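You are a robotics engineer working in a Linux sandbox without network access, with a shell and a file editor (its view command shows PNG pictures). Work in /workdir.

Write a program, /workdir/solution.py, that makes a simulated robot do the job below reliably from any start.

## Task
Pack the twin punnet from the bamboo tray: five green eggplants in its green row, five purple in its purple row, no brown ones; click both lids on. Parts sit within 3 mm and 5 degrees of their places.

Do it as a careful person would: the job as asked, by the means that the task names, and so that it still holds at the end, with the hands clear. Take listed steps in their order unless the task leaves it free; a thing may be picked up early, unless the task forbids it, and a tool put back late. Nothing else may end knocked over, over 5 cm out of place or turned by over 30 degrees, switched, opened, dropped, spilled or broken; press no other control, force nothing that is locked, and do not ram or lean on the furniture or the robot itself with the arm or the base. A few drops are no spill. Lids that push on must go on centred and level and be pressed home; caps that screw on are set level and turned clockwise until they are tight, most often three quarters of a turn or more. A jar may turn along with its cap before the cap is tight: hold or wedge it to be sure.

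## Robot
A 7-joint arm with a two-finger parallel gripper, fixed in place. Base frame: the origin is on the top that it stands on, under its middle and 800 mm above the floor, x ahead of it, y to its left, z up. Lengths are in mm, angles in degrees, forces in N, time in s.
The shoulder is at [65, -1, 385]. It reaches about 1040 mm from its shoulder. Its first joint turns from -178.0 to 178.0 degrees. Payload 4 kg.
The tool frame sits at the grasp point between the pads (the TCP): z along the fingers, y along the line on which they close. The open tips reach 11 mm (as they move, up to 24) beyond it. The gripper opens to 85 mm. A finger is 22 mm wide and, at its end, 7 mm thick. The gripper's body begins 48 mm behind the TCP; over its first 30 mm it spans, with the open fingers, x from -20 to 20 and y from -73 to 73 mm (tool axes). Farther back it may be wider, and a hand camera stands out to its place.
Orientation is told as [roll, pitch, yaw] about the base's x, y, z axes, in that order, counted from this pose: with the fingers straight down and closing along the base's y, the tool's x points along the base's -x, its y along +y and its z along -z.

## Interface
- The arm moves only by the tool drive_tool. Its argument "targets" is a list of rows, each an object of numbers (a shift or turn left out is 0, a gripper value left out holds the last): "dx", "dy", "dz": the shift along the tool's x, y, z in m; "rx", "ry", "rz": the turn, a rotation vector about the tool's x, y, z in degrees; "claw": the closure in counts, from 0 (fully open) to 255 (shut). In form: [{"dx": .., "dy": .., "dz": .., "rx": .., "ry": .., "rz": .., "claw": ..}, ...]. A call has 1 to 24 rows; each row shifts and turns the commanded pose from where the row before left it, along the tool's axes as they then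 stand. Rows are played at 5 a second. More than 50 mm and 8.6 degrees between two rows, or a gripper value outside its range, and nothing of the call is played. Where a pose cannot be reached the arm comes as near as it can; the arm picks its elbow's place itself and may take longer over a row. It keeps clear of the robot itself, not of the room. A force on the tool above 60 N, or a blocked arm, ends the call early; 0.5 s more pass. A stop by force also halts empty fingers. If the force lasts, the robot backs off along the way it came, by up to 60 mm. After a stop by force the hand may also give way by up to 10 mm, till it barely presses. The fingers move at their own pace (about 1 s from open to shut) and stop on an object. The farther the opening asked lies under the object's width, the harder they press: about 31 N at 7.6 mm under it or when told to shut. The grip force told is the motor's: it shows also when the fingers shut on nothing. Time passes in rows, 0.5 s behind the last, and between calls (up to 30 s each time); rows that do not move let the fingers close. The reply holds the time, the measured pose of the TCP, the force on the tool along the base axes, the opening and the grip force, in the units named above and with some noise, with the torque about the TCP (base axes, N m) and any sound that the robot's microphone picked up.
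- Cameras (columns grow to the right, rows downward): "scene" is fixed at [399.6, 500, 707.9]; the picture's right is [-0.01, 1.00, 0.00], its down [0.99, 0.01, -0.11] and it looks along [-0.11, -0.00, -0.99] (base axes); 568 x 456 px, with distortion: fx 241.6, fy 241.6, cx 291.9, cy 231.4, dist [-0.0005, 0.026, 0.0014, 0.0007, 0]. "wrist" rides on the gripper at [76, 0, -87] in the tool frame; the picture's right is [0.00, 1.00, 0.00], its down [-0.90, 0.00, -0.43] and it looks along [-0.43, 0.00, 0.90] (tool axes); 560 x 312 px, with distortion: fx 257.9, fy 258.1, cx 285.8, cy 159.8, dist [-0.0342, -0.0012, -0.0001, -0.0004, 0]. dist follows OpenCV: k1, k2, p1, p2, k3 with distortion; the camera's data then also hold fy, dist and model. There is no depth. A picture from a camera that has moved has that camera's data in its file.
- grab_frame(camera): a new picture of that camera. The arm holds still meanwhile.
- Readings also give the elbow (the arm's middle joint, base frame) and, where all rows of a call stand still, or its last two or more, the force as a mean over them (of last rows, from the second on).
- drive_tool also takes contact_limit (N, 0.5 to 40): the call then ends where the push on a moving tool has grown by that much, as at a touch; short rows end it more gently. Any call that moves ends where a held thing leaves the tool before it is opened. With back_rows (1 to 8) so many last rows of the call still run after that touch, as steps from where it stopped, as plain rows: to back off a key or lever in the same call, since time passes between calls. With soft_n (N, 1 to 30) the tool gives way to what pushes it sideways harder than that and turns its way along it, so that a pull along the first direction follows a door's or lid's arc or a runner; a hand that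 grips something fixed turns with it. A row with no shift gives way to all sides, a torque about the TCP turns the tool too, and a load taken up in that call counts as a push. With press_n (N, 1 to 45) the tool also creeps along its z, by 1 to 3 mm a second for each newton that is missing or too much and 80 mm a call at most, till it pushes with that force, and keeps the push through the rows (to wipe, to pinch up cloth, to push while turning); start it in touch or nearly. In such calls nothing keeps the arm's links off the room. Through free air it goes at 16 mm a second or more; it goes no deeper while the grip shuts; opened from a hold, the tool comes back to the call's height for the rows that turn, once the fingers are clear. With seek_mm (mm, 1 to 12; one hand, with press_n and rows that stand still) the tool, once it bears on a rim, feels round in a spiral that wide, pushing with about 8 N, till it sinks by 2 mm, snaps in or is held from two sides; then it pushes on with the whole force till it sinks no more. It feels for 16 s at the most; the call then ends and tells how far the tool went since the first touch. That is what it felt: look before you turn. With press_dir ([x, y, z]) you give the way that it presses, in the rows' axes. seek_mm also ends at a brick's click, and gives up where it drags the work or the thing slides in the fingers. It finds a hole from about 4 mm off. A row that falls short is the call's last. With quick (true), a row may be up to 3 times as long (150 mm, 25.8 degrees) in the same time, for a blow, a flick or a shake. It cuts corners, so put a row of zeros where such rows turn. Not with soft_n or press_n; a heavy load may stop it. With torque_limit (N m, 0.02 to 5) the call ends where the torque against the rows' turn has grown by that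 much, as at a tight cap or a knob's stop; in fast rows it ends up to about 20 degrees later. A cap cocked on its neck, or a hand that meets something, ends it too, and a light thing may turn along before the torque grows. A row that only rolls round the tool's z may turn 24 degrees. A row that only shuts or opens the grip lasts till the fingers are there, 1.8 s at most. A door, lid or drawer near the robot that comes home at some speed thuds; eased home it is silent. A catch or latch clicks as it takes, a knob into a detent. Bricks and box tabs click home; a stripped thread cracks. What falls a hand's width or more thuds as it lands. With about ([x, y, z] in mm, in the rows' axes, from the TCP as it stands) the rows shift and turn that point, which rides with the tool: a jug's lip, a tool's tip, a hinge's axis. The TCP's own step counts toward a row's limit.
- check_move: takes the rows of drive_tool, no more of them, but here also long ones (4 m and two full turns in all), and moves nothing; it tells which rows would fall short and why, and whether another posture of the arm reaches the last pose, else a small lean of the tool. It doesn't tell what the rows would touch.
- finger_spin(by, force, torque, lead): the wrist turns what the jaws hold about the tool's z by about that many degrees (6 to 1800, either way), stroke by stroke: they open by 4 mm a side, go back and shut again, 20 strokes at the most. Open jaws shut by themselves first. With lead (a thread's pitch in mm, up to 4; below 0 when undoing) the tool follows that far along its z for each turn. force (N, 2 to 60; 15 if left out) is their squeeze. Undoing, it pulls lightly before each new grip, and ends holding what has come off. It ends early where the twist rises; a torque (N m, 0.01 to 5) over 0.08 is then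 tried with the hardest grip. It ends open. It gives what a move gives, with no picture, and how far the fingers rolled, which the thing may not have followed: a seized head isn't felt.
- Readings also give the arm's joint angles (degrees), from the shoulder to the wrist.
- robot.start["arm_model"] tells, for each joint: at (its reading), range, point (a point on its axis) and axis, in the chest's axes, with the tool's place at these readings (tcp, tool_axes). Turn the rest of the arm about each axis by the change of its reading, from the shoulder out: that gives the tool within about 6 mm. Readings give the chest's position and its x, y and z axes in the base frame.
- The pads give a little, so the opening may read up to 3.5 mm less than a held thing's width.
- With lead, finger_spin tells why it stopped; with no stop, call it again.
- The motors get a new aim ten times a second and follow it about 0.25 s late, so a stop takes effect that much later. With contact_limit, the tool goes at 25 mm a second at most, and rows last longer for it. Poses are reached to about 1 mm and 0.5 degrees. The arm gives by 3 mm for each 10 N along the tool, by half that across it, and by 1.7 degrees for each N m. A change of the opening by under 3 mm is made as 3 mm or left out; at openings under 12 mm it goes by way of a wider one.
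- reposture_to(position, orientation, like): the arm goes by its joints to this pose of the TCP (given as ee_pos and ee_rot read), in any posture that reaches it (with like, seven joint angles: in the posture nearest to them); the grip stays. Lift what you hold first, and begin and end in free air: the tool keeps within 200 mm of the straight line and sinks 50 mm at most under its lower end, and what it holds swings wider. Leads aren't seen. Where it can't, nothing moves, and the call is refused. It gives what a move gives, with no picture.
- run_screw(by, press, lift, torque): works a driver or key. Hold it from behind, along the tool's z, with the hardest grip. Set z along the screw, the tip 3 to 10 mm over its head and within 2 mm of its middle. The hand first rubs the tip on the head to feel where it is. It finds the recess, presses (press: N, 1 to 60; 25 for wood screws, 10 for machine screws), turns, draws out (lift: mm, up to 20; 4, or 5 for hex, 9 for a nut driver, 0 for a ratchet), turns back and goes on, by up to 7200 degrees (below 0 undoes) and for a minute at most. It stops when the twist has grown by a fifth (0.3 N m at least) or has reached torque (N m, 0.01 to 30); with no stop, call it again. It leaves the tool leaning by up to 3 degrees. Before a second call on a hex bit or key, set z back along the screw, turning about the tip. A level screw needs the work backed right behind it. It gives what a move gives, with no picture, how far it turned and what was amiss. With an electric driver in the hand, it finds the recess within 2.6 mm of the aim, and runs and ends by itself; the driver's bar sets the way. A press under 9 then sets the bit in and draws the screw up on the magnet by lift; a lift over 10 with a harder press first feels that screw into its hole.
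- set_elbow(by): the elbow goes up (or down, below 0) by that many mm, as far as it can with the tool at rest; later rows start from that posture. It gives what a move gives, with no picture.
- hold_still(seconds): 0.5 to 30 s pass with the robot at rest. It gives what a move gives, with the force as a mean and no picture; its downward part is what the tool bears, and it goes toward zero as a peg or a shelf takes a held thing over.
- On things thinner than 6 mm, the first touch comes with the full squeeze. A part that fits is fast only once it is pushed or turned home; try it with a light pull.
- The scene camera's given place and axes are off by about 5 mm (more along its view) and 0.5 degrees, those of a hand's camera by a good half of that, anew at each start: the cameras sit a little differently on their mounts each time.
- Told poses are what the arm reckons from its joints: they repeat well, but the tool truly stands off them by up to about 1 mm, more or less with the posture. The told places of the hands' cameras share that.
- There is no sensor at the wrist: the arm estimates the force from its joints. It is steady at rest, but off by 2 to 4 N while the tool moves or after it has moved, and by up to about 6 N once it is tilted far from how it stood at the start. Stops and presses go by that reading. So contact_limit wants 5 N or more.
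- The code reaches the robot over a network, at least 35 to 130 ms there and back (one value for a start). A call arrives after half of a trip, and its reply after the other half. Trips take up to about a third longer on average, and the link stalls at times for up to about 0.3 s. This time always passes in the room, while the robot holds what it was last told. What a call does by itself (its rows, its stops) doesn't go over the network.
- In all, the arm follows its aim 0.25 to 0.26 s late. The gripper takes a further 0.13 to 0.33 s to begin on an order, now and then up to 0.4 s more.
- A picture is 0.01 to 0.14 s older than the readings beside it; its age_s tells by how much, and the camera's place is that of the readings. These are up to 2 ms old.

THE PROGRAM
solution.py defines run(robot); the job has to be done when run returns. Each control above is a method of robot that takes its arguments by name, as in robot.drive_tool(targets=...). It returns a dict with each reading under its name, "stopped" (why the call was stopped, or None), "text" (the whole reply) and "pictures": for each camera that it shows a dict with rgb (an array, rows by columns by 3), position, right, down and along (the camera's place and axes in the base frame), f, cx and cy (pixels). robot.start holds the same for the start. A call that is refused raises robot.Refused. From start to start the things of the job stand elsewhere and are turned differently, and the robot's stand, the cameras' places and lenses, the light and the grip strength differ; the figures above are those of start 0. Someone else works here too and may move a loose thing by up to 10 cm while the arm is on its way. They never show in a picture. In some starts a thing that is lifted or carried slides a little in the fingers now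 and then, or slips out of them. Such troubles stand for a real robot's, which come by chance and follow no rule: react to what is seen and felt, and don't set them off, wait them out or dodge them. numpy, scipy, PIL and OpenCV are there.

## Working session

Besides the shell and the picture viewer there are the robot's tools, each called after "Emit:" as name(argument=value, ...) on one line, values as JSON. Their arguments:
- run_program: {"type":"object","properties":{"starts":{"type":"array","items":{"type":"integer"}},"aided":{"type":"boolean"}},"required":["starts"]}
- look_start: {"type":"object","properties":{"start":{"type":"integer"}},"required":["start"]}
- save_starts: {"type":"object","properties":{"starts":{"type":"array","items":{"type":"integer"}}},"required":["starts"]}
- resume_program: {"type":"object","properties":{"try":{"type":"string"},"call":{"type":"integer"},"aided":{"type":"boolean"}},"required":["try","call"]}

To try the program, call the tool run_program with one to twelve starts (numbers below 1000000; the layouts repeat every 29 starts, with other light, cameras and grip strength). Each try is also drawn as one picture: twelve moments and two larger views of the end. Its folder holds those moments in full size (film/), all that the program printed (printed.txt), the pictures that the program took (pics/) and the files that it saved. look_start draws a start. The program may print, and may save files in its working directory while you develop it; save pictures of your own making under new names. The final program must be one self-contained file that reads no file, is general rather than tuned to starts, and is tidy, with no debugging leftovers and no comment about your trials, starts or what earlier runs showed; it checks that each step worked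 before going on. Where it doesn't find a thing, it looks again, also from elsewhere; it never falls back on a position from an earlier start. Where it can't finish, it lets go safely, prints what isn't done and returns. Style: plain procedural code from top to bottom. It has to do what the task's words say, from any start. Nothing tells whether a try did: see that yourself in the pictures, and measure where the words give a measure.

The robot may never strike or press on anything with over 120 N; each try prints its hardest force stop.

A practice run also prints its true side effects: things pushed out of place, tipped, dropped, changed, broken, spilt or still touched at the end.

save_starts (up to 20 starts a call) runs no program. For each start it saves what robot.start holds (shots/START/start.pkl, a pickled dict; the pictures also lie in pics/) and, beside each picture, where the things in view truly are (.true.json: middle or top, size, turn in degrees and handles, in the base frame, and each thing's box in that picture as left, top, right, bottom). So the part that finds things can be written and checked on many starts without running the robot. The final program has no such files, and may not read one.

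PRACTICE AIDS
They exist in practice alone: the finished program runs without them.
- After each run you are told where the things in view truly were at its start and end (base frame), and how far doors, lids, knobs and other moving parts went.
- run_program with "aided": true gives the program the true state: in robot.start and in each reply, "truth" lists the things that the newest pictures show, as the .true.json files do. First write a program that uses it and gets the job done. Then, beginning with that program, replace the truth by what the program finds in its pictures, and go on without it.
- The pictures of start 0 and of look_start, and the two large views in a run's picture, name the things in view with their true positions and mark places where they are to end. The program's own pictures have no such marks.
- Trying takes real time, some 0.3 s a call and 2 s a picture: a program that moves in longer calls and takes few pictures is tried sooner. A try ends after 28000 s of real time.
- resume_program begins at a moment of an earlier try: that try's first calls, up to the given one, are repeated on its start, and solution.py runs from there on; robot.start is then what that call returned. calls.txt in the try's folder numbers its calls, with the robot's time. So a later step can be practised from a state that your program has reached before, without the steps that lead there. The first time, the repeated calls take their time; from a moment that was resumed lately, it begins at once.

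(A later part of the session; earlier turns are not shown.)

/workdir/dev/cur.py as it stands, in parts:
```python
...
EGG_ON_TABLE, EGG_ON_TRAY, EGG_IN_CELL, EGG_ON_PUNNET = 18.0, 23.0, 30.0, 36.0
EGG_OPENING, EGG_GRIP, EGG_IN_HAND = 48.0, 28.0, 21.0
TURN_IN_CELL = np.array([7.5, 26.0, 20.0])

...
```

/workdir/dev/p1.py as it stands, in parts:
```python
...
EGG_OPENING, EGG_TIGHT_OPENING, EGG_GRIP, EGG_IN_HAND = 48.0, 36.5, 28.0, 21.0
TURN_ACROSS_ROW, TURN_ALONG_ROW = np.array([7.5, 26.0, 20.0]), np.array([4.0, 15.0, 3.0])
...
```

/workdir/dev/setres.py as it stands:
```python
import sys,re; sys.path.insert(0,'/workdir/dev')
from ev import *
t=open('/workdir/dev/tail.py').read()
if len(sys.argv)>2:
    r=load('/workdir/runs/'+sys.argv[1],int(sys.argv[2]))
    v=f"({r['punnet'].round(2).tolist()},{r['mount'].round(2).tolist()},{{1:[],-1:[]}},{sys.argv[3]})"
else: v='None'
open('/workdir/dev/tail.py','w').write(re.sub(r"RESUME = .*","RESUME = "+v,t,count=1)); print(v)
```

```bash
cd /workdir && cat dev/p1.py
```

```text
"""Pack the twin punnet with five green and five purple eggplants and click both lids on.

Lengths are in mm, angles in degrees, forces in N. The table top is z = 0. In the punnet's
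own frame x points across the rows, toward the green one, and y runs along them.
"""
from types import SimpleNamespace

import cv2
import numpy as np
from scipy.ndimage import gaussian_filter1d, map_coordinates
from scipy.optimize import least_squares, minimize
from scipy.spatial.transform import Rotation

UP = np.array([0.0, 0.0, 1.0])
CIRCLE = np.array([(np.cos(angle), np.sin(angle), 0.0) for angle in np.radians(np.arange(0, 360, 5))])
GREEN, PURPLE = 1, -1
COLOUR_NAME = {GREEN: "green", PURPLE: "purple"}

# The hand (in the tool's axes), the arm's reach and the plate that it stands on.
FINGERS_DOWN = np.diag([-1.0, 1.0, -1.0])
CAMERA_PLACE = np.array([76.2, 0.0, -86.2])
CAMERA_SLANT = 25.5
TIP_REACH = 22.7
FINGERTIPS = np.array([(x, y, TIP_REACH) for x in (-11, 11) for y in (-23.5, 23.5)])
WRIST_LENGTH = 309.5
SHOULDER = np.array([60.0, 0.0, 385.0])
WRIST_NEAREST, WRIST_FARTHEST = 250.0, 718.0
OPEN = 85.0
ABOVE_THINGS = 100.0
STAND_PLATE = np.array([(-95.0, -145.0, 55.0), (115.0, 218.0, 92.0)])
HAND_HULL = np.array([(x * half_x, y * half_y, z) for x in (-1, 1) for y in (-1, 0, 1) for half_x, half_y, z in
                      ((11, 42, 20), (11, 44, 0), (14, 56, -15), (20, 66, -32), (20, 73, -48), (45, 73, -78))]
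                     + [(100, y, -80) for y in (-45, 0, 45)], float)
OPEN_FINGERS_IN_PICTURE = (
    [(163, 192), (196, 192), (198, 240), (165, 312), (0, 312), (0, 285), (105, 258)],
    [(375, 192), (408, 192), (465, 258), (560, 285), (560, 312), (405, 312), (372, 240)])

# The punnet and the wooden frame that holds it.
FRAME_OUTER, FRAME_INNER, FRAME_TOP = (70.2, 123.8), (60.6, 114.8), 15.2
ROW_OFFSET, CELL_PITCH = 31.0, 42.5

# An eggplant: its radius, the height of its body's middle where it can stand, and how the hand holds it.
EGG_RADIUS = 16.4
EGG_ON_TABLE, EGG_ON_TRAY, EGG_IN_CELL, EGG_ON_PUNNET = 18.0, 23.0, 30.0, 36.0
EGG_OPENING, EGG_TIGHT_OPENING, EGG_GRIP, EGG_IN_HAND = 48.0, 36.5, 28.0, 21.0
TURN_ACROSS_ROW, TURN_ALONG_ROW = np.array([7.5, 26.0, 20.0]), np.array([4.0, 15.0, 3.0])

# A lid, with the sticker in the middle of its top.
LID_WIDTH, LID_LENGTH, LID_HEIGHT, LID_SEATED_TOP = 52.8, 223.0, 41.0, 59.0
STICKER_RADIUS = 18.2
LID_OPENING, LID_TIGHT_OPENING = 68.0, 56.0
LID_TOUCH, LID_SQUEEZE = 1.3, 4.8
LID_GRIP_DEPTH = 10.0


# ---------------------------------------------------------------- geometry

def turn(axis, degrees):
    return Rotation.from_euler(axis, degrees, degrees=True).as_matrix()


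def spin(vector):
    return Rotation.from_rotvec(vector, degrees=True).as_matrix()


def wrap(angle, period=360.0):
    return (angle + period / 2) % period - period / 2


def unit(vector):
    return vector / np.linalg.norm(vector, axis=-1, keepdims=True)


def at_height(point, z):
    return np.array([point[0], point[1], z], float)


def apart(a, b):
    return float(np.hypot(a[0] - b[0], a[1] - b[1]))


def tilt_of(axis):
    return np.degrees(np.arccos(np.clip(axis[2], -1, 1)))


def bearing(point):
    """The direction of a point as seen from the shoulder."""
    return np.degrees(np.arctan2(point[1] - SHOULDER[1], point[0] - SHOULDER[0]))


def placed(pose, points):
    """Points of a thing that stands at pose = (x, y, yaw), in the base frame."""
    return np.asarray(points, float) @ turn("z", pose[2]).T + at_height(pose, 0.0)


def relative(pose, points):
    """Points of the base frame, in the frame of a thing at pose = (x, y, yaw)."""
    return (np.asarray(points, float) - at_height(pose, 0.0)) @ turn("z", pose[2])


def meeting_point(origins, rays):
    """Where rays come closest, and by how much they miss that point."""
    across = [np.eye(3) - np.outer(ray, ray) for ray in rays]
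    point = np.linalg.solve(sum(across), sum(a @ origin for a, origin in zip(across, origins)))
    return point, max(np.linalg.norm(a @ (point - origin)) for a, origin in zip(across, origins))


def grid(xs, ys, z=0.0):
    x, y = np.meshgrid(xs, ys)
    return np.stack([x, y, np.full(x.shape, float(z))], -1)


# ---------------------------------------------------------------- cameras

def make_view(picture, mount=np.zeros(6), fingers_open=False):
    """A picture with its camera, corrected by the mount's shift and turn."""
    u, _, v = np.linalg.svd(np.array([picture["right"], picture["down"], picture["along"]]).T)
    rgb = np.asarray(picture["rgb"], np.float32)
    free = np.ones(rgb.shape[:2], np.uint8)
    if fingers_open:
        cv2.fillPoly(free, [np.array(outline) for outline in OPEN_FINGERS_IN_PICTURE], 0)
        free = cv2.erode(free, np.ones((21, 21), np.uint8))
    lens = np.array([[picture["f"], 0, picture["cx"]],
                     [0, picture.get("fy", picture["f"]), picture["cy"]], [0, 0, 1.0]])
    r, g, b = shades = np.log(cv2.GaussianBlur(rgb, (0, 0), 0.8) + 14.0).transpose(2, 0, 1)
    tints = {GREEN: np.minimum(g - r, g - b), PURPLE: np.minimum(b - g, r - g + 0.15),
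             "yellow": np.minimum(r, g) - b - 3 * np.maximum(np.abs(r - g - 0.05) - 0.08, 0)}
    view = SimpleNamespace(rgb=rgb, shades=shades, tints=tints, free=free.astype(np.float32), lens=lens,
                           dist=np.array(picture.get("dist", np.zeros(5)), float),
                           told_axes=u @ v, told_place=np.array(picture["position"], float))
    return remount(view, mount)


def remount(view, mount):
    view.axes = view.told_axes @ spin(mount[3:])
    view.place = view.told_place + view.told_axes @ mount[:3]
    return view


def project(view, points):
    """Pixels of points; what lies behind or far beside the camera comes out off the picture."""
    q = (points - view.place) @ view.axes
    depth = np.maximum(q[..., 2], 1e-3)
    x, y = np.clip(q[..., 0] / depth, -2, 2), np.clip(q[..., 1] / depth, -2, 2)
    k1, k2, p1, p2, k3 = view.dist
    r2 = x * x + y * y
    gain = np.maximum(1 + r2 * (k1 + r2 * (k2 + r2 * k3)), 0.7)
    bent = np.stack([x * gain + 2 * p1 * x * y + p2 * (r2 + 2 * x * x),
                     y * gain + p1 * (r2 + 2 * y * y) + 2 * p2 * x * y], -1)
    return bent * view.lens.diagonal()[:2] + view.lens[:2, 2]


def ray_of(view, pixel):
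    flat = cv2.undistortPoints(np.array([[pixel]], float), view.lens, view.dist).ravel()
    return unit(view.axes @ [flat[0], flat[1], 1.0])


def on_level(origin, ray, z):
    return origin + ray * (z - origin[2]) / min(ray[2], -1e-3)


def behind_stand(view, points):
    """Tells which of these points the stand's plate hides from the camera, or nearly so."""
    faces = np.array([(corner - points) / (view.place - points + 1e-9) for corner in STAND_PLATE + [[-4], [4]]])
    return np.maximum(faces.min(0).max(-1), 0) < faces.max(0).min(-1)


def in_sight(view, point):
    in_picture = np.all(np.abs(project(view, point) - view.lens[:2, 2]) < view.lens[:2, 2] - 35)
    return in_picture and not behind_stand(view, point)


def sample(image, pixels, outside=0.0):
    return map_coordinates(image, [pixels[..., 1], pixels[..., 0]], order=1, cval=outside)


def peak_offset(values, index):
    """Where between the samples the peak at index lies, row by row."""
    rows = np.arange(len(values))
    a, b, c = values[rows, index - 1], values[rows, index], values[rows, index + 1]
    return np.clip(0.5 * (a - c) / np.minimum(a - 2 * b + c, -1e-9), -1, 1)


# ---------------------------------------------------------------- seeing the punnet

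def spot_punnet(view, centre, radius, cell=5.0):
    """The punnet's rough pose from its green and purple floors, and how well they match."""
    green, purple = (np.clip((view.tints[c] - 0.08) / 0.2, 0, 1) for c in (GREEN, PURPLE))
    span = np.arange(-radius, radius + 1, cell)
    ground = grid(centre[0] + span, centre[1] + span, 19.0)
    pixels = project(view, ground)
    maps = [sample(image, pixels) for image in (green, purple)]
    patch = grid(*[np.arange(-140, 141, cell)] * 2)
    best_score, best = -1.0, None
    for yaw in range(0, 360, 6):
        local = relative((0, 0, yaw), patch)
        scores = []
        for colour, image in zip((GREEN, PURPLE), maps):
            across, along = np.abs(local[..., 0] - colour * ROW_OFFSET), np.abs(local[..., 1])
            bar = (across < 17) & (along < 102)
            rim = (across < 45) & (along < 130) & ~((across < 26) & (along < 110))
            scores.append(cv2.filter2D(image, -1, bar / bar.sum() - rim / rim.sum()))
        score = np.minimum(*scores)
        if score.max() > best_score:
            best_score = float(score.max())
            best = np.r_[ground.reshape(-1, 3)[score.argmax(), :2], yaw]

    floor = grid(np.linspace(-21, 21, 15), np.linspace(-106, 106, 40), 19.0)

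    def mismatch(pose):
        return -sum(sample(image, project(view, placed(pose, floor + [c * ROW_OFFSET, 0, 0]))).mean()
                    for c, image in ((GREEN, green), (PURPLE, purple)))

    simplex = np.vstack([best, best + 3 * np.eye(3)])
    pose = minimize(mismatch, best, method="Nelder-Mead",
                    options=dict(initial_simplex=simplex, xatol=0.1, fatol=1e-4)).x
    return pose, best_score


def frame_outline():
    """Points on the edges of the frame's top, their outward normals, and which are inner."""
    points, normals, inner = [], [], []
    for is_inner, (half_x, half_y) in enumerate((FRAME_OUTER, FRAME_INNER)):
        for side in (-1, 1):
            for y in np.linspace(6 - half_y, half_y - 6, 40):
                points.append((side * half_x, y, FRAME_TOP))
                normals.append((side, 0, 0))
            for x in np.linspace(6 - half_x, half_x - 6, 22):
                points.append((x, side * half_y, FRAME_TOP))
                normals.append((0, side, 0))
        inner += [bool(is_inner)] * (len(points) - len(inner))
    return np.array(points), np.array(normals, float), np.array(inner)


def frame_edges(view, pose, reach):
    """The frame's edges within reach pixels of where pose puts them."""
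    points, normals, inner = frame_outline()
    world = placed(pose, points)
    outward = normals @ turn("z", pose[2]).T
    pixels = project(view, world)
    along = unit(project(view, world + np.cross(outward, UP)) - pixels + 1e-9)
    across = np.stack([along[:, 1], -along[:, 0]], 1)
    across *= np.sign(((project(view, world + outward) - pixels) * across).sum(1))[:, None]
    steps = np.arange(-reach - 3, reach + 3.01, 0.25)
    lines = pixels[:, None] + steps[None, :, None] * across[:, None]

    def brightening(image):
        profile = sum(sample(image, lines + side * along[:, None]) for side in (-1.5, 0, 1.5)) / 3
        return 4 * gaussian_filter1d(profile, 3, axis=1, order=1)[:, 12:-12]

    red, blue = brightening(view.rgb[..., 0]), brightening(view.rgb[..., 2])
    slope = np.where(inner[:, None], red * (red > 1.15 * blue), blue * (blue > 1.15 * red))
    index = slope.argmax(1)
    inside = np.clip(index, 1, slope.shape[1] - 2)
    shift = steps[12:-12][inside] + 0.25 * peak_offset(slope, inside)
    sight = view.place - world
    facing = (sight * outward).sum(1) / sight[:, 2]
    good = (index == inside) & (slope.max(1) > 6) & (sample(view.free, lines).min(1) > 0.99)
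    good &= np.where(inner, facing > -0.25, facing < -0.03)
    return points[good], (pixels + shift[:, None] * across)[good], across[good]


def fit_frame(views, pose):
    """From views of several sides: the frame's pose, the camera's mount error and the edge points per view."""
    guess = np.r_[np.zeros(6), pose]
    for reach in (8, 8, 5, 3, 2, 2):
        edges = [frame_edges(remount(view, guess[:6]), guess[6:], reach) for view in views]

        def misses(x):
            out = [((project(remount(view, x[:6]), placed(x[6:], points)) - pixels) * across).sum(1)
                   for view, (points, pixels, across) in zip(views, edges)]
            return np.concatenate(out)

        def costs(x):
            scaled = misses(x) / max(0.4, reach / 6)
            return np.r_[np.sign(scaled) * np.sqrt(np.log1p(scaled ** 2)), x[:3] / 3, x[3:6] / 0.25]

        guess = least_squares(costs, guess).x
    support = np.mean([np.mean(np.abs(misses(guess)) < 0.7) * len(e[0]) for e in edges])
    return guess[6:], guess[:6], support


def frame_shift(view, pose):
    """How far from pose this one view shows the frame; what it shows beside it is off by the same."""
    shift = np.zeros(3)
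    for reach in (5, 2):
        points, pixels, across = frame_edges(view, pose + at_height(shift, 0), reach)

        def misses(x):
            return np.r_[((project(view, placed(pose, points) + x) - pixels) * across).sum(1), 0.7 * x]

        shift = least_squares(misses, shift, loss="cauchy", f_scale=0.5).x
    return at_height(shift, 0)


# ---------------------------------------------------------------- seeing eggplants

def outline_egg(view, middle, slack, colour=None):
    """Fit a ball's outline within slack mm of middle.

    With a colour, the outline is where that tint ends; without, it is any change of shade,
    as against a cell's floor. The calyx hides parts of it, so the fit is by vote.
    Returns the ray through the ball's middle and the share of the outline that shows.
    """
    if colour is None:
        images = view.shades
    else:
        images = [np.clip(view.tints[colour], -0.1 if colour == GREEN else -0.3, 0.35)]
    distance = np.linalg.norm(middle - view.place)
    ahead = (middle - view.place) / distance
    right = unit(np.cross(view.axes[:, 1], ahead))
    plane = np.array([right, np.cross(ahead, right)])
    spokes = CIRCLE[:, :2]
    edge = max(0.8, 1.2 * distance / view.lens[0, 0])

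    def step(flat, way):
        inner, outer = (project(view, middle + (flat + side * edge * way) @ plane) for side in (-1, 1))
        return np.nan_to_num([sample(image, inner, np.nan) - sample(image, outer, np.nan)
                              for image in images])

    def fall(flat):
        if colour is not None:
            return step(flat, spokes)[0]
        return (np.linalg.norm(step(flat, spokes), axis=0)
                - np.linalg.norm(step(flat, spokes[:, ::-1] * [1, -1]), axis=0))

    shifts = grid(*[np.arange(-slack, slack + 0.1, 0.75)] * 2)[..., :2].reshape(-1, 2)
    radii = EGG_RADIUS + np.array([-0.7, 0.0, 0.7])
    votes = [np.clip(fall(shifts[:, None] + radius * spokes), -0.05, 0.2).mean(1) for radius in radii]
    size, index = np.unravel_index(np.argmax(votes), (len(radii), len(shifts)))
    circle = np.r_[shifts[index], radii[size]]
    steps = np.arange(-2.5, 2.51, 0.25)
    for _ in range(2):
        falls = fall(circle[:2] + (circle[2] + steps)[:, None, None] * spokes).T
        falls = gaussian_filter1d(falls, 1.5, axis=1, mode="nearest")
        index = falls.argmax(1)
        inside = np.clip(index, 1, len(steps) - 2)
        good = (index == inside) & (falls.max(1) > 0.08)
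        if good.sum() < 8:
            return ahead, 0.0
        lengths = circle[2] + steps[inside] + 0.25 * peak_offset(falls, inside)
        rim = (circle[:2] + lengths[:, None] * spokes)[good]

        def misses(c):
            return np.r_[np.linalg.norm(rim - c[:2], axis=1) - c[2], 0.7 * (c[2] - EGG_RADIUS)]

        circle = least_squares(misses, circle, loss="cauchy", f_scale=0.6).x
    share = np.sum(np.abs(misses(circle)[:-1]) < 1.0) / len(spokes)
    return unit(middle + circle[:2] @ plane - view.place), share


def egg_axis(view, middle, colour):
    """The way an eggplant's stalk points, from the five-pointed calyx; and how well that matches.

    On a green one, a patch that is paler than the rest is the end opposite the calyx.
    """
    sight = unit(view.place - middle)
    flat = grid(*[np.arange(-70, 71, 3.0)] * 2).reshape(-1, 3)
    facing = Rotation.align_vectors([sight], [UP])[0].as_matrix()
    skin = (spin(flat[np.linalg.norm(flat, axis=1) < 68]) @ UP) @ facing.T
    pixels = project(view, middle + EGG_RADIUS * skin)
    seen = sample(view.tints[colour], pixels)
    seen = np.clip(seen, *np.percentile(seen, (20, 65)))
    seen = unit(seen.mean() - seen)

    def misses(x):
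        local = skin @ facing @ spin([x[0], x[1], 0])
        round_about = np.abs(wrap(np.degrees(np.arctan2(local[:, 1], local[:, 0])) - x[2], 72)) / 36
        edge = x[3] / (0.5 + 0.5 * round_about)
        star = np.tanh((edge - np.degrees(np.arccos(np.clip(local[:, 2], -1, 1)))) / 5)
        return np.r_[unit(star - star.mean() + 1e-9) - seen, (x[3] - 31) / 100]

    x, y, z = unit(np.maximum(seen, 0) @ skin) @ facing
    starts = [np.r_[np.degrees(np.arctan2([-y, x], z)), twist, 31] for twist in (0, 18, 36, 54)]
    fit = min((least_squares(misses, start, max_nfev=25) for start in starts), key=lambda fit: fit.cost)
    axis = facing @ spin([*fit.x[:2], 0]) @ UP
    light = np.array([sample(shade, pixels) for shade in view.shades]).T[np.argsort(skin @ axis)]
    paler = np.median(light[-len(light) // 10:], axis=0) - np.median(light[:len(light) // 2], axis=0)
    far_end = colour == GREEN and (paler[1] > 0 or (tilt_of(axis) > 30 and paler.mean() > 0))
    return -axis if far_end else axis, 1 - fit.cost


def has_colour(view, middle, colour):
    """Tells whether the eggplant there is of this colour, however pale."""
    return np.median(sample(view.tints[colour], project(view, middle + 13 * CIRCLE))) > -0.12


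def lies_on_bamboo(view, middle):
    warmth = view.shades[0] - view.shades[2]
    return np.median(sample(warmth, project(view, at_height(middle, 5) + 24 * CIRCLE))) > 0.3


def spot_eggs(view, centre, radius, colour, least_share):
    """Rays through the eggplants of this colour within radius of centre, if enough of their outline shows."""
    span = np.arange(-radius, radius + 1, 2.0)
    ground = grid(centre[0] + span, centre[1] + span, EGG_ON_TRAY)
    reach = np.linalg.norm(grid(*[np.arange(-28, 29, 2.0)] * 2), axis=-1)
    body, rim = reach < EGG_RADIUS + 1, (reach > EGG_RADIUS + 4) & (reach < 28)
    image = sample(np.clip((view.tints[colour] - 0.04) / 0.15, 0, 1), project(view, ground))
    score = cv2.filter2D(image, -1, body / body.sum() - rim / rim.sum(), borderType=cv2.BORDER_CONSTANT)
    rays = []
    for _ in range(25):
        row, column = np.unravel_index(score.argmax(), score.shape)
        if score[row, column] < 0.1:
            break
        cv2.circle(score, (int(column), int(row)), 13, 0.0, -1)
        ray, share = outline_egg(view, ground[row, column], 6, colour)
        if share > least_share:
            rays.append(ray)
    return rays


# ---------------------------------------------------------------- seeing lids

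def sticker_ink(points, blur):
    """How dark the sticker's print is at these points of it: a ring and five dots."""
    def within(distance, radius):
        return 0.5 + 0.5 * np.tanh((radius - distance) / blur)

    x, y = np.abs(points[:, 0]), np.abs(points[:, 1])
    radius = np.hypot(x, y)
    dot = np.hypot(np.maximum(x, y) - 6.85, np.minimum(x, y))
    return within(dot, 3.0) + within(radius, 1.9) + within(radius, 13.85) - within(radius, 12.55)


def fit_sticker(views, middle, axes, moves, squash=1.0):
    """Fit the sticker's print in these views, starting from its middle and its lid's axes.

    moves lists what may change, in the lid's axes: 0 to 2 shifts, 3 to 5 turns.
    Returns the middle, the axes and how well the print matches, up to 1.
    """
    points = grid(*[np.arange(-16, 16.1, 0.5)] * 2).reshape(-1, 3)
    points = points[np.linalg.norm(points, axis=1) < 16]
    hidden = np.any([behind_stand(view, middle + points @ axes.T) for view in views], axis=0)
    if hidden.mean() < 0.7:
        points = points[~hidden]
    pixel = np.mean([np.linalg.norm(middle - view.place) / view.lens[0, 0] for view in views])

    def moved(x):
        change = np.zeros(6)
        change[moves] = x
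        return middle + axes @ change[:3], axes @ spin(change[3:])

    def misses(x, images, ink):
        centre, turned = moved(x)
        world = centre + points * [squash, 1, 1] @ turned.T
        seen = np.array([sample(image, project(view, world)) for view, image in zip(views, images)])
        return (unit(seen.mean(1, keepdims=True) - seen + 1e-9) - ink).ravel()

    x = np.zeros(len(moves))
    for extra in (1.6, 0.7, 0.25):
        images = [cv2.GaussianBlur(view.rgb[..., 0], (0, 0), max(extra / pixel, 0.4)) for view in views]
        ink = sticker_ink(points, 1.15 * np.hypot(extra, pixel))
        ink = unit(ink - ink.mean())
        fit = least_squares(lambda x: misses(x - 100, images, ink), x + 100, diff_step=5e-4, max_nfev=40)
        x = fit.x - 100
    return *moved(x), 1 - fit.cost / len(views)


def sticker_near(views, middle, axes, moves, squash=1.0):
    """Find a sticker within some cm of middle; gives its middle and its lid's axes, or None."""
    around = middle + grid(np.arange(-30, 31.0), np.arange(-45, 46.0)).reshape(-1, 3) @ axes.T
    yellow = sample(views[0].tints["yellow"], project(views[0], around))
    if np.sum(yellow > 0.3) < 150:
        return None
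    patch = around[yellow > 0.62 * yellow.max()].mean(0)
    fits = [fit_sticker(views, start, axes, moves, squash) for start in (middle, patch)]
    middle, axes, match = max(fits, key=lambda fit: fit[2])
    return (middle, axes) if match > 0.7 else None


def wall_evidence(view, middle, yaw):
    """How clearly the long edges of a lid show if it lies across yaw."""
    grey = np.log(view.rgb.sum(2) + 30)
    total = 0.0
    for side in (-1, 1):
        for z in (middle[2], middle[2] - LID_HEIGHT):
            strip = grid(side * LID_WIDTH / 2 + np.arange(-4, 4.1, 0.5), np.arange(-104, 105, 4.0), z)
            pixels = project(view, placed((middle[0], middle[1], yaw), strip))
            seen = sample(view.free, pixels).min(1) > 0.99
            if seen.sum() > 12:
                profile = sample(grey, pixels[seen])
                total += np.abs(np.median(profile[:, 4:] - profile[:, :-4], axis=0)).max()
    return total


def spot_stickers(view):
    """The lids' stickers in view, as (middle, yaw up to quarter turns)."""
    yellow = (view.tints["yellow"] > 0.52).astype(np.uint8)
    count, _, stats, _ = cv2.connectedComponentsWithStats(
        cv2.morphologyEx(yellow, cv2.MORPH_CLOSE, np.ones((7, 7), np.uint8)))
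    found = []
    for left, top, width, height, _ in stats[1:count]:
        middle = on_level(view.place, ray_of(view, (left + (width - 1) / 2, top + (height - 1) / 2)), LID_HEIGHT)
        size = max(width, height) * ((middle - view.place) @ view.axes[:, 2]) / view.lens[0, 0]
        if not 0.6 < size / (2 * STICKER_RADIUS) < 1.7:
            continue
        fits = [fit_sticker([view], middle, turn("z", yaw), [0, 1, 2, 5]) for yaw in (0, 30, 60)]
        middle, axes, match = max(fits, key=lambda fit: fit[2])
        if match > 0.55:
            found.append((middle, np.degrees(np.arctan2(axes[1, 0], axes[0, 0]))))
    return found


def pale_slopes(view, ground):
    """How the shade changes along x and y of this level grid, wherever only the pale table shows."""
    pixels = project(view, ground)
    grey, warmth = sample(view.shades[1], pixels), sample(view.shades[0] - view.shades[2], pixels)
    seen = sample(view.free, pixels) > 0.99
    pale = seen & (grey > np.percentile(grey[seen], 70) - 0.35) & (warmth < np.median(warmth[seen]) + 0.15)
    pale = cv2.erode(pale.astype(np.uint8), np.ones((5, 5), np.uint8))
    return np.stack(np.gradient(grey)[::-1], -1) * pale[..., None]


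def spot_tipped_lid(views, centre, stickers):
    """A lid on its back or side, from the four edges of its upper face, as (middle, yaw), or None."""
    span = np.arange(-260, 261, 2.0)
    patch = grid(*[np.arange(-120, 121, 2.0)] * 2)
    best_score, best = 0.57, None
    for width, height in ((LID_WIDTH, LID_HEIGHT), (LID_HEIGHT, LID_WIDTH)):
        ground = grid(centre[0] + span, centre[1] + span, height)
        slopes = np.array([pale_slopes(view, ground) for view in views])
        bare = np.all([np.linalg.norm((ground - middle)[..., :2], axis=-1) > 35 for middle in stickers], axis=0)
        half = (width / 2, LID_LENGTH / 2)
        for yaw in range(0, 180, 2):
            steep = np.abs(slopes @ turn("z", yaw)[:2, :2])
            edges = np.clip((steep - steep[..., ::-1]) / 0.015, 0, 1).mean(0)
            local = relative((0, 0, yaw), patch)
            lines = [(axis, np.exp(-((local[..., axis] - side * half[axis]) / 2.5) ** 2)
                      * (np.abs(local[..., 1 - axis]) < half[1 - axis])) for axis in (0, 1) for side in (-1, 1)]
            shown = [cv2.filter2D(edges[..., axis], -1, line / line.sum()) + 0.05 for axis, line in lines]
            score = bare * np.prod(shown, axis=0) ** 0.25
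            if score.max() > best_score:
                best_score, best = score.max(), (ground.reshape(-1, 3)[score.argmax()], yaw)
    log("tipped", best_score, best)  #DEV
    return best
```

```bash
cd /workdir && cp dev/p2.py dev/p2_047.py && cp dev/p2_046.py dev/p2.py && python3 - <<'E'
s=open('dev/p1.py').read()
s=s.replace("EGG_OPENING, EGG_TIGHT_OPENING, EGG_GRIP, EGG_IN_HAND = 48.0, 36.5, 28.0, 21.0","EGG_OPENING, EGG_GRIP, EGG_IN_HAND = 48.0, 28.0, 21.0")
s=s.replace("TURN_ACROSS_ROW, TURN_ALONG_ROW = np.array([7.5, 26.0, 20.0]), np.array([4.0, 15.0, 3.0])","TURN_IN_CELL = np.array([7.5, 26.0, 20.0])")
open('dev/p1.py','w').write(s)
E
python3 dev/setres.py; cat -n dev/p2.py | sed -n 1,520p
```

```text
None
     1	
     2	
     3	# ---------------------------------------------------------------- moving
     4	
     5	def tool_axes(yaw, lean=0.0):
     6	    """Fingers down at yaw; a lean swings them toward the camera's side and lifts the camera."""
     7	    return turn("z", yaw) @ FINGERS_DOWN @ turn("y", lean)
     8	
     9	
    10	def across_rows(arm, lean=0.0):
    11	    """The hand's axes with the fingers closing across the punnet's rows."""
    12	    return tool_axes(arm.punnet[2] - 90, lean)
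    13	
    14	
    15	def turn_between(before, after):
    16	    return Rotation.from_matrix(before.T @ after).as_rotvec(degrees=True)
    17	
    18	
    19	def in_reach(place, axes):
    20	    return WRIST_NEAREST < np.linalg.norm(place - WRIST_LENGTH * axes[:, 2] - SHOULDER) < WRIST_FARTHEST
    21	
    22	
    23	def stand_clearance(place, axes):
    24	    hull = place + HAND_HULL @ axes.T
    25	    return np.linalg.norm(hull - np.clip(hull, *STAND_PLATE), axis=1).min()
    26	
    27	
    28	def take_note(arm, reply):
    29	    """Keep a reply's readings, count the lids heard to snap on or pop off, and note a cramped posture."""
    30	    arm.place = np.array(reply["ee_pos"], float)
    31	    arm.axes = turn("xyz", reply["ee_rot"]) @ FINGERS_DOWN
    32	    arm.width, arm.grip, arm.stopped = reply["width"], reply["grip_force"], reply.get("stopped")
    33	    arm.force = np.array(reply["ft_force"])  #DEV
    34	    text = reply.get("text", "")
    35	    heard = " ".join(line for line in text.splitlines() if line.startswith("heard"))
    36	    arm.clicks += "snap" in heard or "click" in heard
    37	    arm.pops += "pop" in heard
    38	    arm.joints = np.array(reply["joint angles"]).round().astype(int)  #DEV
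    39	    if "out of reach" in text: log("!! reach", arm.joints, text[text.find("out of reach"):][:160].splitlines()[0])  #DEV
    40	    arm.cramped |= abs(reply["joint angles"][2]) > 90 or "out of reach" in text
    41	
    42	
    43	def drive(arm, rows, **options):
    44	    for first in range(0, len(rows), 24):
    45	        take_note(arm, arm.robot.drive_tool(targets=rows[first:first + 24], **options))
    46	        if arm.stopped:
    47	            break
    48	
    49	
    50	def claw_for(opening):
    51	    return int(round(np.interp(opening, [0, 18, 32, 41.9, 52.4, 68.4, 85], [255, 200, 160, 130, 100, 50, 0])))
    52	
    53	
    54	def set_fingers(arm, opening):
    55	    drive(arm, [{"claw": claw_for(opening)}] * 2)
    56	
    57	
    58	def yaw_and_tilt(place, axes):
    59	    """Axes as a yaw, counted within the wrist's half turn to either side, and a tilt."""
    60	    swing = Rotation.align_vectors([axes[:, 2]], [-UP])[0].as_matrix()
    61	    level = swing.T @ axes
    62	    yaw = np.degrees(np.arctan2(-level[1, 0], -level[0, 0]))
    63	    untwisted = bearing(place) - 180
    64	    return np.r_[untwisted + wrap(yaw - untwisted), turn_between(level, axes)]
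    65	
    66	
    67	def way_between(start, end, step):
    68	    """Poses (place, axes) along a straight way, at most step mm and a row's turn apart."""
    69	    first, last = yaw_and_tilt(*start), yaw_and_tilt(*end)
    70	    count = int(np.ceil(max(np.linalg.norm(end[0] - start[0]) / step, np.linalg.norm(last - first) / 7.5, 1)))
    71	    return [(place, tool_axes(angles[0]) @ spin(angles[1:]))
    72	            for place, angles in zip(np.linspace(start[0], end[0], count + 1), np.linspace(first, last, count + 1))]
    73	
    74	
    75	def rows_to(arm, place, axes, step):
    76	    """The rows that take the commanded pose to this one."""
    77	    way = way_between((arm.aim, arm.aim_axes), (place, axes), step)
    78	    return [dict(zip(("dx", "dy", "dz", "rx", "ry", "rz"),
    79	                     np.r_[(there - here) @ before / 1000, turn_between(before, after)].tolist()))
    80	            for (here, before), (there, after) in zip(way, way[1:])]
    81	
    82	
    83	def move(arm, place, axes, step=40.0, opening=None, **options):
    84	    """Go straight through free air; tells whether the tool arrived."""
    85	    for _ in range(3):
    86	        rows = rows_to(arm, place, axes, step) + [{}]
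    87	        if opening is not None:
    88	            rows[0]["claw"] = claw_for(opening)
    89	        drive(arm, rows, **options)
    90	        miss, twist = arm.place - place, turn_between(axes, arm.axes)
    91	        log("  move", place, miss, twist, arm.width, arm.force, arm.stopped, "J", arm.joints)  #DEV
    92	        if not arm.stopped and np.linalg.norm(miss) < 1.5 and np.linalg.norm(twist) < 1.2:
    93	            arm.aim, arm.aim_axes = place + 0.3 * miss, axes @ spin(0.25 * twist)
    94	            return True
    95	        arm.aim, arm.aim_axes = arm.place, arm.axes
    96	        if arm.stopped and "left the tool" not in arm.stopped:
    97	            break
    98	    return False
    99	
   100	
   101	def rise(arm, z, step=20.0):
   102	    return arm.place[2] > z - 1 or move(arm, at_height(arm.aim, z), arm.aim_axes, step)
   103	
   104	
   105	def swing_to(arm, place, yaw):
   106	    """Go by the joints to a high, upright pose, with the elbow up."""
   107	    twist = wrap(yaw - bearing(place) + 180)
   108	    take_note(arm, arm.robot.reposture_to(position=place.tolist(), orientation=[0.0, 0.0, float(wrap(yaw))],
   109	                                          like=[float(bearing(place)), 35, 0, 95, 0, 50, float(twist)]))
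   110	    arm.aim, arm.aim_axes, arm.cramped = arm.place, arm.axes, False
   111	    log("swing", arm.place, arm.joints)  #DEV
   112	
   113	
   114	def travel(arm, place, axes, opening):
   115	    """Take the empty hand to a pose above the things.
   116	
   117	    It goes by way of the air over the punnet where the arm has to be straightened out first,
   118	    or where the straight way is out of reach.
   119	    """
   120	    rise(arm, ABOVE_THINGS)
   121	    way = way_between((arm.aim, arm.aim_axes), (place, axes), 20)
   122	    if arm.cramped or not all(in_reach(*pose) for pose in way[1:]):
   123	        over, yaw = at_height(arm.punnet, 230), yaw_and_tilt(place, axes)[0]
   124	        move(arm, over, tool_axes(yaw_and_tilt(*way[0])[0]))
   125	        if arm.cramped:
   126	            swing_to(arm, over, yaw)
   127	        move(arm, over, tool_axes(yaw))
   128	    return move(arm, place, axes, opening=opening)
   129	
   130	
   131	def glide(arm, z, limit, step=4.0):
   132	    """Go straight down or up to z, but no farther than a touch of limit N; tells whether it touched."""
   133	    drive(arm, rows_to(arm, at_height(arm.aim, z), arm.aim_axes, step), contact_limit=limit)
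   134	    arm.aim = at_height(arm.aim, arm.place[2] if arm.stopped else z)
   135	    log("  sink", z, arm.place, arm.width, arm.force, arm.clicks, (arm.stopped or "")[:60])  #DEV
   136	    return bool(arm.stopped)
   137	
   138	
   139	# ---------------------------------------------------------------- looking
   140	
   141	def look(arm):
   142	    picture = arm.robot.grab_frame(camera="wrist")["pictures"]["wrist"]
   143	    picture = dict(picture, position=arm.place + arm.axes @ CAMERA_PLACE)
   144	    keep(arm, picture)  #DEV
   145	    return make_view(picture, arm.mount, fingers_open=arm.width > OPEN - 3)
   146	
   147	
   148	def view_pose(target, yaw, lean, distance):
   149	    """The pose that shows target just above the picture's middle, clear of the fingers."""
   150	    axes = tool_axes(yaw, lean)
   151	    sight = axes @ turn("y", 8 - CAMERA_SLANT) @ UP
   152	    return target - distance * sight - axes @ CAMERA_PLACE, axes
   153	
   154	
   155	def look_at(arm, spot, side, lean, distance):
   156	    """A view of a spot in the punnet's frame, or as near to it as the hand gets when turned by side."""
   157	    for share in (1.0, 0.8, 0.6, 0.4):
   158	        pose = view_pose(placed(arm.punnet, share * np.array(spot)), arm.punnet[2] + side, lean, distance)
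   159	        if in_reach(*pose):
   160	            travel(arm, *pose, OPEN)
   161	            break
   162	    return look(arm)
   163	
   164	
   165	def search_punnet(arm):
   166	    """The punnet's rough pose: from the scene camera, else from a sweep with the hand's."""
   167	    pose, score = spot_punnet(make_view(arm.robot.start["pictures"]["scene"]), SHOULDER, 850)
   168	    if score > 0.6:
   169	        yield pose
   170	    for direction in (90, 45, 0, -45, -90):
   171	        above = placed((*SHOULDER[:2], direction), (420, 0, 400))
   172	        swing_to(arm, above, direction - 180)
   173	        scene = make_view(arm.robot.grab_frame(camera="scene")["pictures"]["scene"])
   174	        for view in (look(arm), scene):
   175	            pose, score = spot_punnet(view, SHOULDER, 850)
   176	            if score > 0.6:
   177	                yield pose
   178	
   179	
   180	def find_punnet(arm):
   181	    """Measure the punnet from all round, and with it how the hand's camera sits."""
   182	    for rough in search_punnet(arm):
   183	        swing_to(arm, view_pose(at_height(rough, 15), rough[2] - 270, 0, 360)[0], rough[2] - 270)
   184	        set_fingers(arm, OPEN)
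   185	        views = [look(arm)]
   186	        arm.punnet, score = spot_punnet(views[0], rough, 150, 3.0)
   187	        if score < 0.5:
   188	            continue
   189	        for across, side, lean, distance in ((0, -270, 0, 230), (0, -180, 0, 330), (0, -180, 0, 210),
   190	                                             (0, -90, 0, 230), (-170, -90, 25, 380), (0, -90, 25, 280),
   191	                                             (200, -90, 25, 360)):
   192	            views.append(look_at(arm, (across, 0, 15), side, lean, distance))
   193	        for shift in ((0, 0, 0), (5, 0, 0), (-5, 0, 0), (0, 5, 0), (0, -5, 0)):
   194	            punnet, mount, support = fit_frame(views, arm.punnet + shift)
   195	            log("punnet", punnet, mount, support)  #DEV
   196	            if support > 82:
   197	                arm.punnet, arm.mount = punnet, mount
   198	                return
   199	    raise RuntimeError("the punnet was not found")
   200	
   201	
   202	def over_punnet(arm, point):
   203	    return bool(np.all(np.abs(relative(arm.punnet, point)[:2]) < FRAME_OUTER))
   204	
   205	
   206	# ---------------------------------------------------------------- eggplants
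   207	
   208	def cell_middle(arm, colour, index):
   209	    return placed(arm.punnet, (colour * ROW_OFFSET, (index - 2) * CELL_PITCH, EGG_IN_CELL))
   210	
   211	
   212	def survey_eggs(arm, colours):
   213	    """The eggplants of these colours that are not in their row, as (colour, middle)."""
   214	    for attempt, outlook in enumerate((((200, 0, 0), -90, 25, 360), ((0, 0, 0), -90, 25, 330),
   215	                                       ((150, 0, 0), -180, 10, 420), ((100, 0, 0), -270, 15, 440),
   216	                                       ((-100, 0, 0), -90, 25, 440), ((0, -150, 0), -90, 25, 460))):
   217	        view = look_at(arm, *outlook)
   218	        eggs = []
   219	        for colour in colours:
   220	            for ray in spot_eggs(view, placed(arm.punnet, (50, 0, 0)), 400, colour, 0.62 if attempt < 2 else 0.42):
   221	                middle = on_level(view.place, ray, EGG_ON_PUNNET)
   222	                if not over_punnet(arm, middle):
   223	                    eggs.append((colour, on_level(view.place, ray, EGG_ON_TRAY)))
   224	                elif abs(relative(arm.punnet, middle)[0] - colour * ROW_OFFSET) > 15:
   225	                    eggs.append((colour, middle))
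   226	        log("survey", [(c, relative(arm.punnet, p)[:2].round().tolist()) for c, p in eggs])  #DEV
   227	        if eggs:
   228	            return eggs
   229	    raise RuntimeError("no more eggplants of the right colour were found")
   230	
   231	
   232	def egg_hold(middle, axes):
   233	    """Where the tool holds an eggplant by its equator, with the fingertips just below that."""
   234	    place = middle - axes @ (np.clip(-28 * axes[2, 0], -6, 6), 0, EGG_IN_HAND)
   235	    lowest = (place + FINGERTIPS @ axes.T)[:, 2].min()
   236	    return place + max(0.0, middle[2] - 3.3 - lowest) * UP
   237	
   238	
   239	def reaches_egg(middle, axes):
   240	    poses = [(egg_hold(middle, axes) + height * UP, axes) for height in (0, 30, 60)]
   241	    return all(in_reach(*pose) and stand_clearance(*pose) > 10 for pose in poses)
   242	
   243	
   244	def egg_approach(middle, yaw):
   245	    """The hand's yaw and lean for an eggplant: upright, or leaning as little as will reach."""
   246	    options = [(yaw, 0)] + [(bearing(middle) - side, lean) for side in (180, 0) for lean in range(0, 31, 2)]
   247	    return next((option for option in options if reaches_egg(middle, tool_axes(*option))), None)
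   248	
   249	
   250	def aim_at_egg(arm, middle, colour, axes):
   251	    """Look at an eggplant from above and from just over the grasp; gives its middle, or None."""
   252	    place = egg_hold(middle, axes)
   253	    above = at_height(place - 50 * unit(at_height(axes[:, 0], 0)), ABOVE_THINGS + 2)
   254	    views, rays = [], []
   255	    for hover in (above, place + 32 * UP):
   256	        if not (move(arm, hover, axes) if views else travel(arm, hover, axes, EGG_OPENING)):
   257	            return None
   258	        views.append(look(arm))
   259	        ray, share = outline_egg(views[-1], middle, 7, colour)
   260	        if 0.25 < share < 0.6:
   261	            ray, share = max((ray, share), outline_egg(views[-1], middle, 7), key=lambda fit: fit[1])
   262	        log("aim", share, on_level(views[-1].place, ray, middle[2]))  #DEV
   263	        if share < 0.5:
   264	            return None
   265	        rays.append(ray)
   266	        middle = on_level(views[-1].place, ray, middle[2])
   267	    point, gap = meeting_point([view.place for view in views], rays)
   268	    level = EGG_ON_TRAY if lies_on_bamboo(views[0], middle) else EGG_ON_TABLE
   269	    log("meet", point, gap, level)  #DEV
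   270	    if gap > 1.2 or abs(point[2] - middle[2]) > 15:
   271	        return None
   272	    if abs(point[2] - level) > 5:
   273	        return point
   274	    return np.mean([on_level(view.place, ray, level) for view, ray in zip(views, rays)], axis=0)
   275	
   276	
   277	def holds_egg(arm):
   278	    return 29.8 < arm.width < 46
   279	
   280	
   281	def righting(stalk, axes):
   282	    """Half of the turn, in the hand's axes, that stands an eggplant up as far as one grip can.
   283	
   284	    The hand has little room to lean across a row, so a stalk that points across is also swung along it.
   285	    """
   286	    if tilt_of(stalk) < 8:
   287	        return np.zeros(3)
   288	    halves = np.stack(np.meshgrid(*[np.linspace(-1, 1, 31)] * 3), -1).reshape(-1, 3) * TURN_IN_CELL
   289	    after = spin(2 * halves) @ (stalk @ axes)
   290	    return halves[np.linalg.norm(np.c_[after + UP, after[:, 1], halves / 500], axis=1).argmin()]
   291	
   292	
   293	def carry_egg(arm, place, axes, far):
   294	    """Take the held eggplant to just over this pose; tells whether it got there unhindered."""
   295	    way = [(arm.aim + 10 * UP, arm.aim_axes)]
   296	    if far:
   297	        way = [(at_height(arm.aim, ABOVE_THINGS), arm.aim_axes), (at_height(place, ABOVE_THINGS), axes)]
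   298	    return (all(holds_egg(arm) and move(arm, *pose, step=25) for pose in way)
   299	            and holds_egg(arm) and move(arm, place + 10 * UP, axes, step=25, contact_limit=15))
   300	
   301	
   302	def shift_egg(arm, middle, taking, cell, giving):
   303	    """Take an eggplant with the hand's axes at taking and set it into the cell with them at giving.
   304	
   305	    If something is in the way, it is put back. Tells whether the fingers closed on one.
   306	    """
   307	    place, far = egg_hold(middle, taking), apart(middle, cell) > 12
   308	    taken = False
   309	    if move(arm, place + 30 * UP, taking, opening=EGG_OPENING) and not glide(arm, place[2], 9, step=5):
   310	        set_fingers(arm, EGG_GRIP)
   311	        taken = holds_egg(arm)
   312	        arm.shifts += 1
   313	        log("gripped", middle, arm.place, arm.width, arm.grip)  #DEV
   314	        look(arm)  #DEV
   315	        goal = cell - giving @ ((middle - arm.place) @ arm.axes)
   316	        if not carry_egg(arm, goal, giving, far):
   317	            log("!! egg lost" if not holds_egg(arm) else "!! blocked") if taken else 0  #DEV
   318	            goal = place
   319	            carry_egg(arm, goal, taking, far)
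   320	        if holds_egg(arm):
   321	            log("held")  #DEV
   322	            look(arm)  #DEV
   323	            glide(arm, goal[2] - 3, 6, step=3)
   324	            glide(arm, arm.place[2], 20)
   325	        set_fingers(arm, arm.width + 6)
   326	        set_fingers(arm, EGG_OPENING - 2)
   327	    rise(arm, 85, step=10)
   328	    return taken
   329	
   330	
   331	def look_into_cell(arm, cell):
   332	    axes = across_rows(arm)
   333	    travel(arm, at_height(cell - 60 * axes[:, 0], ABOVE_THINGS + 2), axes, EGG_OPENING)
   334	    return look(arm)
   335	
   336	
   337	def seat_egg(arm, cell, colour):
   338	    """Tell whether an eggplant is in this cell, and set it straight if it is off centre or tipped.
   339	
   340	    Where no calyx shows clearly, the fingers feel whether there is one, and then roll it till it shows.
   341	    It may still be rocking, so every correction goes by a second look.
   342	    """
   343	    upright, goal = across_rows(arm), cell
   344	    arm.askew.discard(tuple(cell))
   345	    for looks in range(1, 22):
   346	        view = look_into_cell(arm, cell)
   347	        ray, share = outline_egg(view, cell, 7)
   348	        middle = on_level(view.place, ray, EGG_IN_CELL)
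   349	        stalk, match = egg_axis(view, middle, colour)
   350	        offset = middle - cell - frame_shift(view, arm.punnet)
   351	        log("egg", share, (offset @ turn("z", arm.punnet[2]))[:2], tilt_of(stalk), match)  #DEV
   352	        if share < 0.35 or not has_colour(view, middle, colour):
   353	            return False
   354	        if match < 0.66 and tilt_of(stalk) < 90:
   355	            stalk = upright[:, 0]
   356	        if np.linalg.norm(offset) < 2 and tilt_of(stalk) < 8:
   357	            return True
   358	        if looks == 1 and match < 0.75:
   359	            if not shift_egg(arm, middle, upright, cell, upright):
   360	                return False
   361	        elif looks % 2:
   362	            take_note(arm, arm.robot.hold_still(seconds=2))
   363	        else:
   364	            if tilt_of(stalk) < 8:
   365	                goal = goal - 0.7 * unit(offset)
   366	            half = righting(stalk, upright)
   367	            shift_egg(arm, middle, upright @ spin(-half), goal, upright @ spin(half))
   368	    arm.askew.add(tuple(cell))
   369	    return True
   370	
   371	
   372	def fetch_egg(arm, colour, middle, yaw, cell):
   373	    """One go at bringing an eggplant to a cell; tells whether it was taken up."""
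   374	    approach = egg_approach(middle, yaw)
   375	    if approach is None:
   376	        return False
   377	    taking, giving = tool_axes(*approach), across_rows(arm, approach[1])
   378	    middle = aim_at_egg(arm, middle, colour, taking)
   379	    return middle is not None and shift_egg(arm, middle, taking, cell, giving)
   380	
   381	
   382	def check_row(arm, colour):
   383	    """Look into a row's cells, set straight what stands in them, and note which are empty."""
   384	    arm.empty[colour] = [index for index in range(5) if not seat_egg(arm, cell_middle(arm, colour, index), colour)]
   385	    log("row", colour, arm.empty[colour])  #DEV
   386	
   387	
   388	def fill_rows(arm):
   389	    """Bring eggplants to the empty cells, those nearest the punnet first, and check each one there."""
   390	    eggs, failures = [], 0
   391	    while any(arm.empty.values()):
   392	        if failures > 11:
   393	            raise RuntimeError("an eggplant could not be brought to its cell")
   394	        eggs = [egg for egg in eggs if arm.empty[egg[0]]]
   395	        eggs = eggs or survey_eggs(arm, [colour for colour, cells in arm.empty.items() if cells])
   396	        colour, middle = eggs.pop(int(np.argmin([relative(arm.punnet, egg[1])[0] for egg in eggs])))
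   397	        cell = cell_middle(arm, colour, arm.empty[colour][0])
   398	        log("== egg", colour, middle, "to", cell)  #DEV
   399	        taken = fetch_egg(arm, colour, middle, arm.punnet[2] - 90 - 45 * (failures % 4), cell)
   400	        if taken and seat_egg(arm, cell, colour):
   401	            arm.empty[colour].pop(0)
   402	            failures = 0
   403	        else:
   404	            log("!! egg failed")  #DEV
   405	            eggs, failures = [], failures + 1
   406	            if taken:
   407	                check_row(arm, colour)
   408	
   409	
   410	def pack_rows(arm):
   411	    """Fill the open rows, then go over them again till nothing needs touching."""
   412	    fill_rows(arm)
   413	    for _ in range(3):
   414	        shifts = arm.shifts
   415	        for colour in sorted(arm.open_rows):
   416	            check_row(arm, colour)
   417	        fill_rows(arm)
   418	        if arm.shifts == shifts or arm.askew:
   419	            return
   420	
   421	
   422	# ---------------------------------------------------------------- lids
   423	
   424	def seat_of(arm, colour):
   425	    """Where the sticker of this row's lid is when that lid is home."""
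   426	    return placed(arm.punnet, (colour * ROW_OFFSET, 0, LID_SEATED_TOP))
   427	
   428	
   429	def along_rows(arm, yaw):
   430	    """A lid's axes at this yaw, taking as its front the end that points along the punnet's rows."""
   431	    return turn("z", arm.punnet[2] + wrap(yaw - arm.punnet[2], 180))
   432	
   433	
   434	def upright_lid(arm, view, middle, yaw):
   435	    """The pose of the lid that bears this sticker."""
   436	    lowest = LID_SEATED_TOP if over_punnet(arm, middle) else LID_HEIGHT
   437	    if middle[2] < lowest + 5:
   438	        middle = on_level(view.place, unit(middle - view.place), lowest)
   439	    return middle, along_rows(arm, max((yaw, yaw + 90), key=lambda across: wall_evidence(view, middle, across)))
   440	
   441	
   442	def survey_lids(arm):
   443	    """The next loose lid: one that is tipped over, else one on the punnet, else the outermost.
   444	
   445	    Returns the middle of its upper face, its axes and whether it is tipped over.
   446	    """
   447	    closed = [seat_of(arm, colour) for colour in COLOUR_NAME if colour not in arm.open_rows]
   448	    views, seen = [], []
   449	    for outlook in (((-170, 0, 0), -90, 25, 380), ((-170, 0, 0), -180, 0, 400), ((-170, 0, 0), -270, 25, 380),
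   450	                    ((-100, -120, 0), -90, 25, 460), ((100, 0, 0), -90, 25, 460)):
   451	        views.append(look_at(arm, *outlook))
   452	        lids = [upright_lid(arm, views[-1], middle, yaw) for middle, yaw in spot_stickers(views[-1])
   453	                if all(apart(middle, seat) > 12 for seat in closed)]
   454	        log("stickers", [relative(arm.punnet, s[0]).round().tolist() for s in lids])  #DEV
   455	        seen += lids
   456	        if len(lids) < len(arm.open_rows):
   457	            if len(views) < 3:
   458	                continue
   459	            tipped = spot_tipped_lid(views[-3:], placed(arm.punnet, (-100, 0, 0)), [lid[0] for lid in seen])
   460	            if tipped:
   461	                return tipped[0], along_rows(arm, tipped[1]), True
   462	        if seen:
   463	            return *max(lids or seen, key=lambda lid: apart(lid[0], SHOULDER)), False
   464	    raise RuntimeError("no lid was found")
   465	
   466	
   467	def lid_grasp(middle, axes, side, lean, shift):
   468	    """The pose that takes a lid across, shift mm from its middle, with the fingertips on its walls."""
   469	    tool = axes @ tool_axes(side, lean)
   470	    return middle + axes @ (0, shift, -LID_GRIP_DEPTH) - 20 * tool[:, 2], tool
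   471	
   472	
   473	def plan_lid_grasp(middle, axes, parking, failed):
   474	    """The plainest grasp that is in reach, clear of the stand and has not failed, as (side, lean, shift)."""
   475	    def awkwardness(option):
   476	        side, lean, shift = option
   477	        twist = wrap(np.degrees(np.arctan2(axes[1, 0], axes[0, 0])) + side - bearing(middle) + 180)
   478	        failures = sum(grasp == option and apart(where, middle) < 10 for where, grasp in failed)
   479	        return lean + abs(shift) / 2 + 8 * (side != -90) + max(0, abs(twist) - 125) + 15 * failures
   480	
   481	    options = [(side, lean, shift) for side in (-90, -270) for lean in range(0, 51, 5)
   482	               for shift in range(-96, 97, 24) if middle[2] < LID_HEIGHT + 5 or lean == shift == 0]
   483	    for option in sorted(options, key=awkwardness):
   484	        place, tool = lid_grasp(middle, axes, *option)
   485	        way = way_between((place + 110 * UP, tool), (place, tool), 20)
   486	        if option[1:] != (0, 0):
   487	            way += way_between((place, tool), lid_grasp(*parking, *option), 20)
   488	        if all(in_reach(*pose) and stand_clearance(*pose) > 12 for pose in way):
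   489	            return option
   490	    raise RuntimeError("a lid lies out of reach")
   491	
   492	
   493	def measure_lid(arm, middle, axes):
   494	    """A lid's exact pose, seen from over its grasp and, unless it lies flat on the table, from above."""
   495	    views = [look(arm)]
   496	    if not in_sight(views[0], middle):
   497	        return middle, axes
   498	    lid = sticker_near(views, middle, axes, [0, 1, 2, 3, 4, 5])
   499	    if lid is None:
   500	        return None
   501	    log("lid rough", lid[0] - middle, turn_between(axes, lid[1]))  #DEV
   502	    if lid[0][2] < LID_HEIGHT + 4 and tilt_of(lid[1][:, 2]) < 7:
   503	        on_table = on_level(views[0].place, unit(lid[0] - views[0].place), LID_HEIGHT)
   504	        return sticker_near(views, on_table, axes, [0, 1, 5])
   505	    move(arm, arm.place + 25 * UP - 60 * arm.axes[:, 0], arm.axes)
   506	    return sticker_near(views + [look(arm)], *lid, [0, 1, 2, 3, 4, 5])
   507	
   508	
   509	def grip_lid(arm, width=LID_WIDTH):
   510	    """Close softly on the springy lid; tells whether the grip has come to rest on it."""
   511	    drive(arm, [{"claw": claw_for(width - LID_TOUCH)}, {}, {}, {}])
   512	    set_fingers(arm, width - LID_SQUEEZE)
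   513	    widths = [arm.width]
   514	    for _ in range(10):
   515	        drive(arm, [{}])
   516	        widths.append(arm.width)
   517	        if len(widths) > 2 and np.ptp(widths[-3:]) < 0.5 and arm.grip > 1.2:
   518	            log("lid gripped", arm.place, widths, arm.grip)  #DEV
   519	            return True
   520	    log("!! lid grip", widths, arm.grip)  #DEV
```

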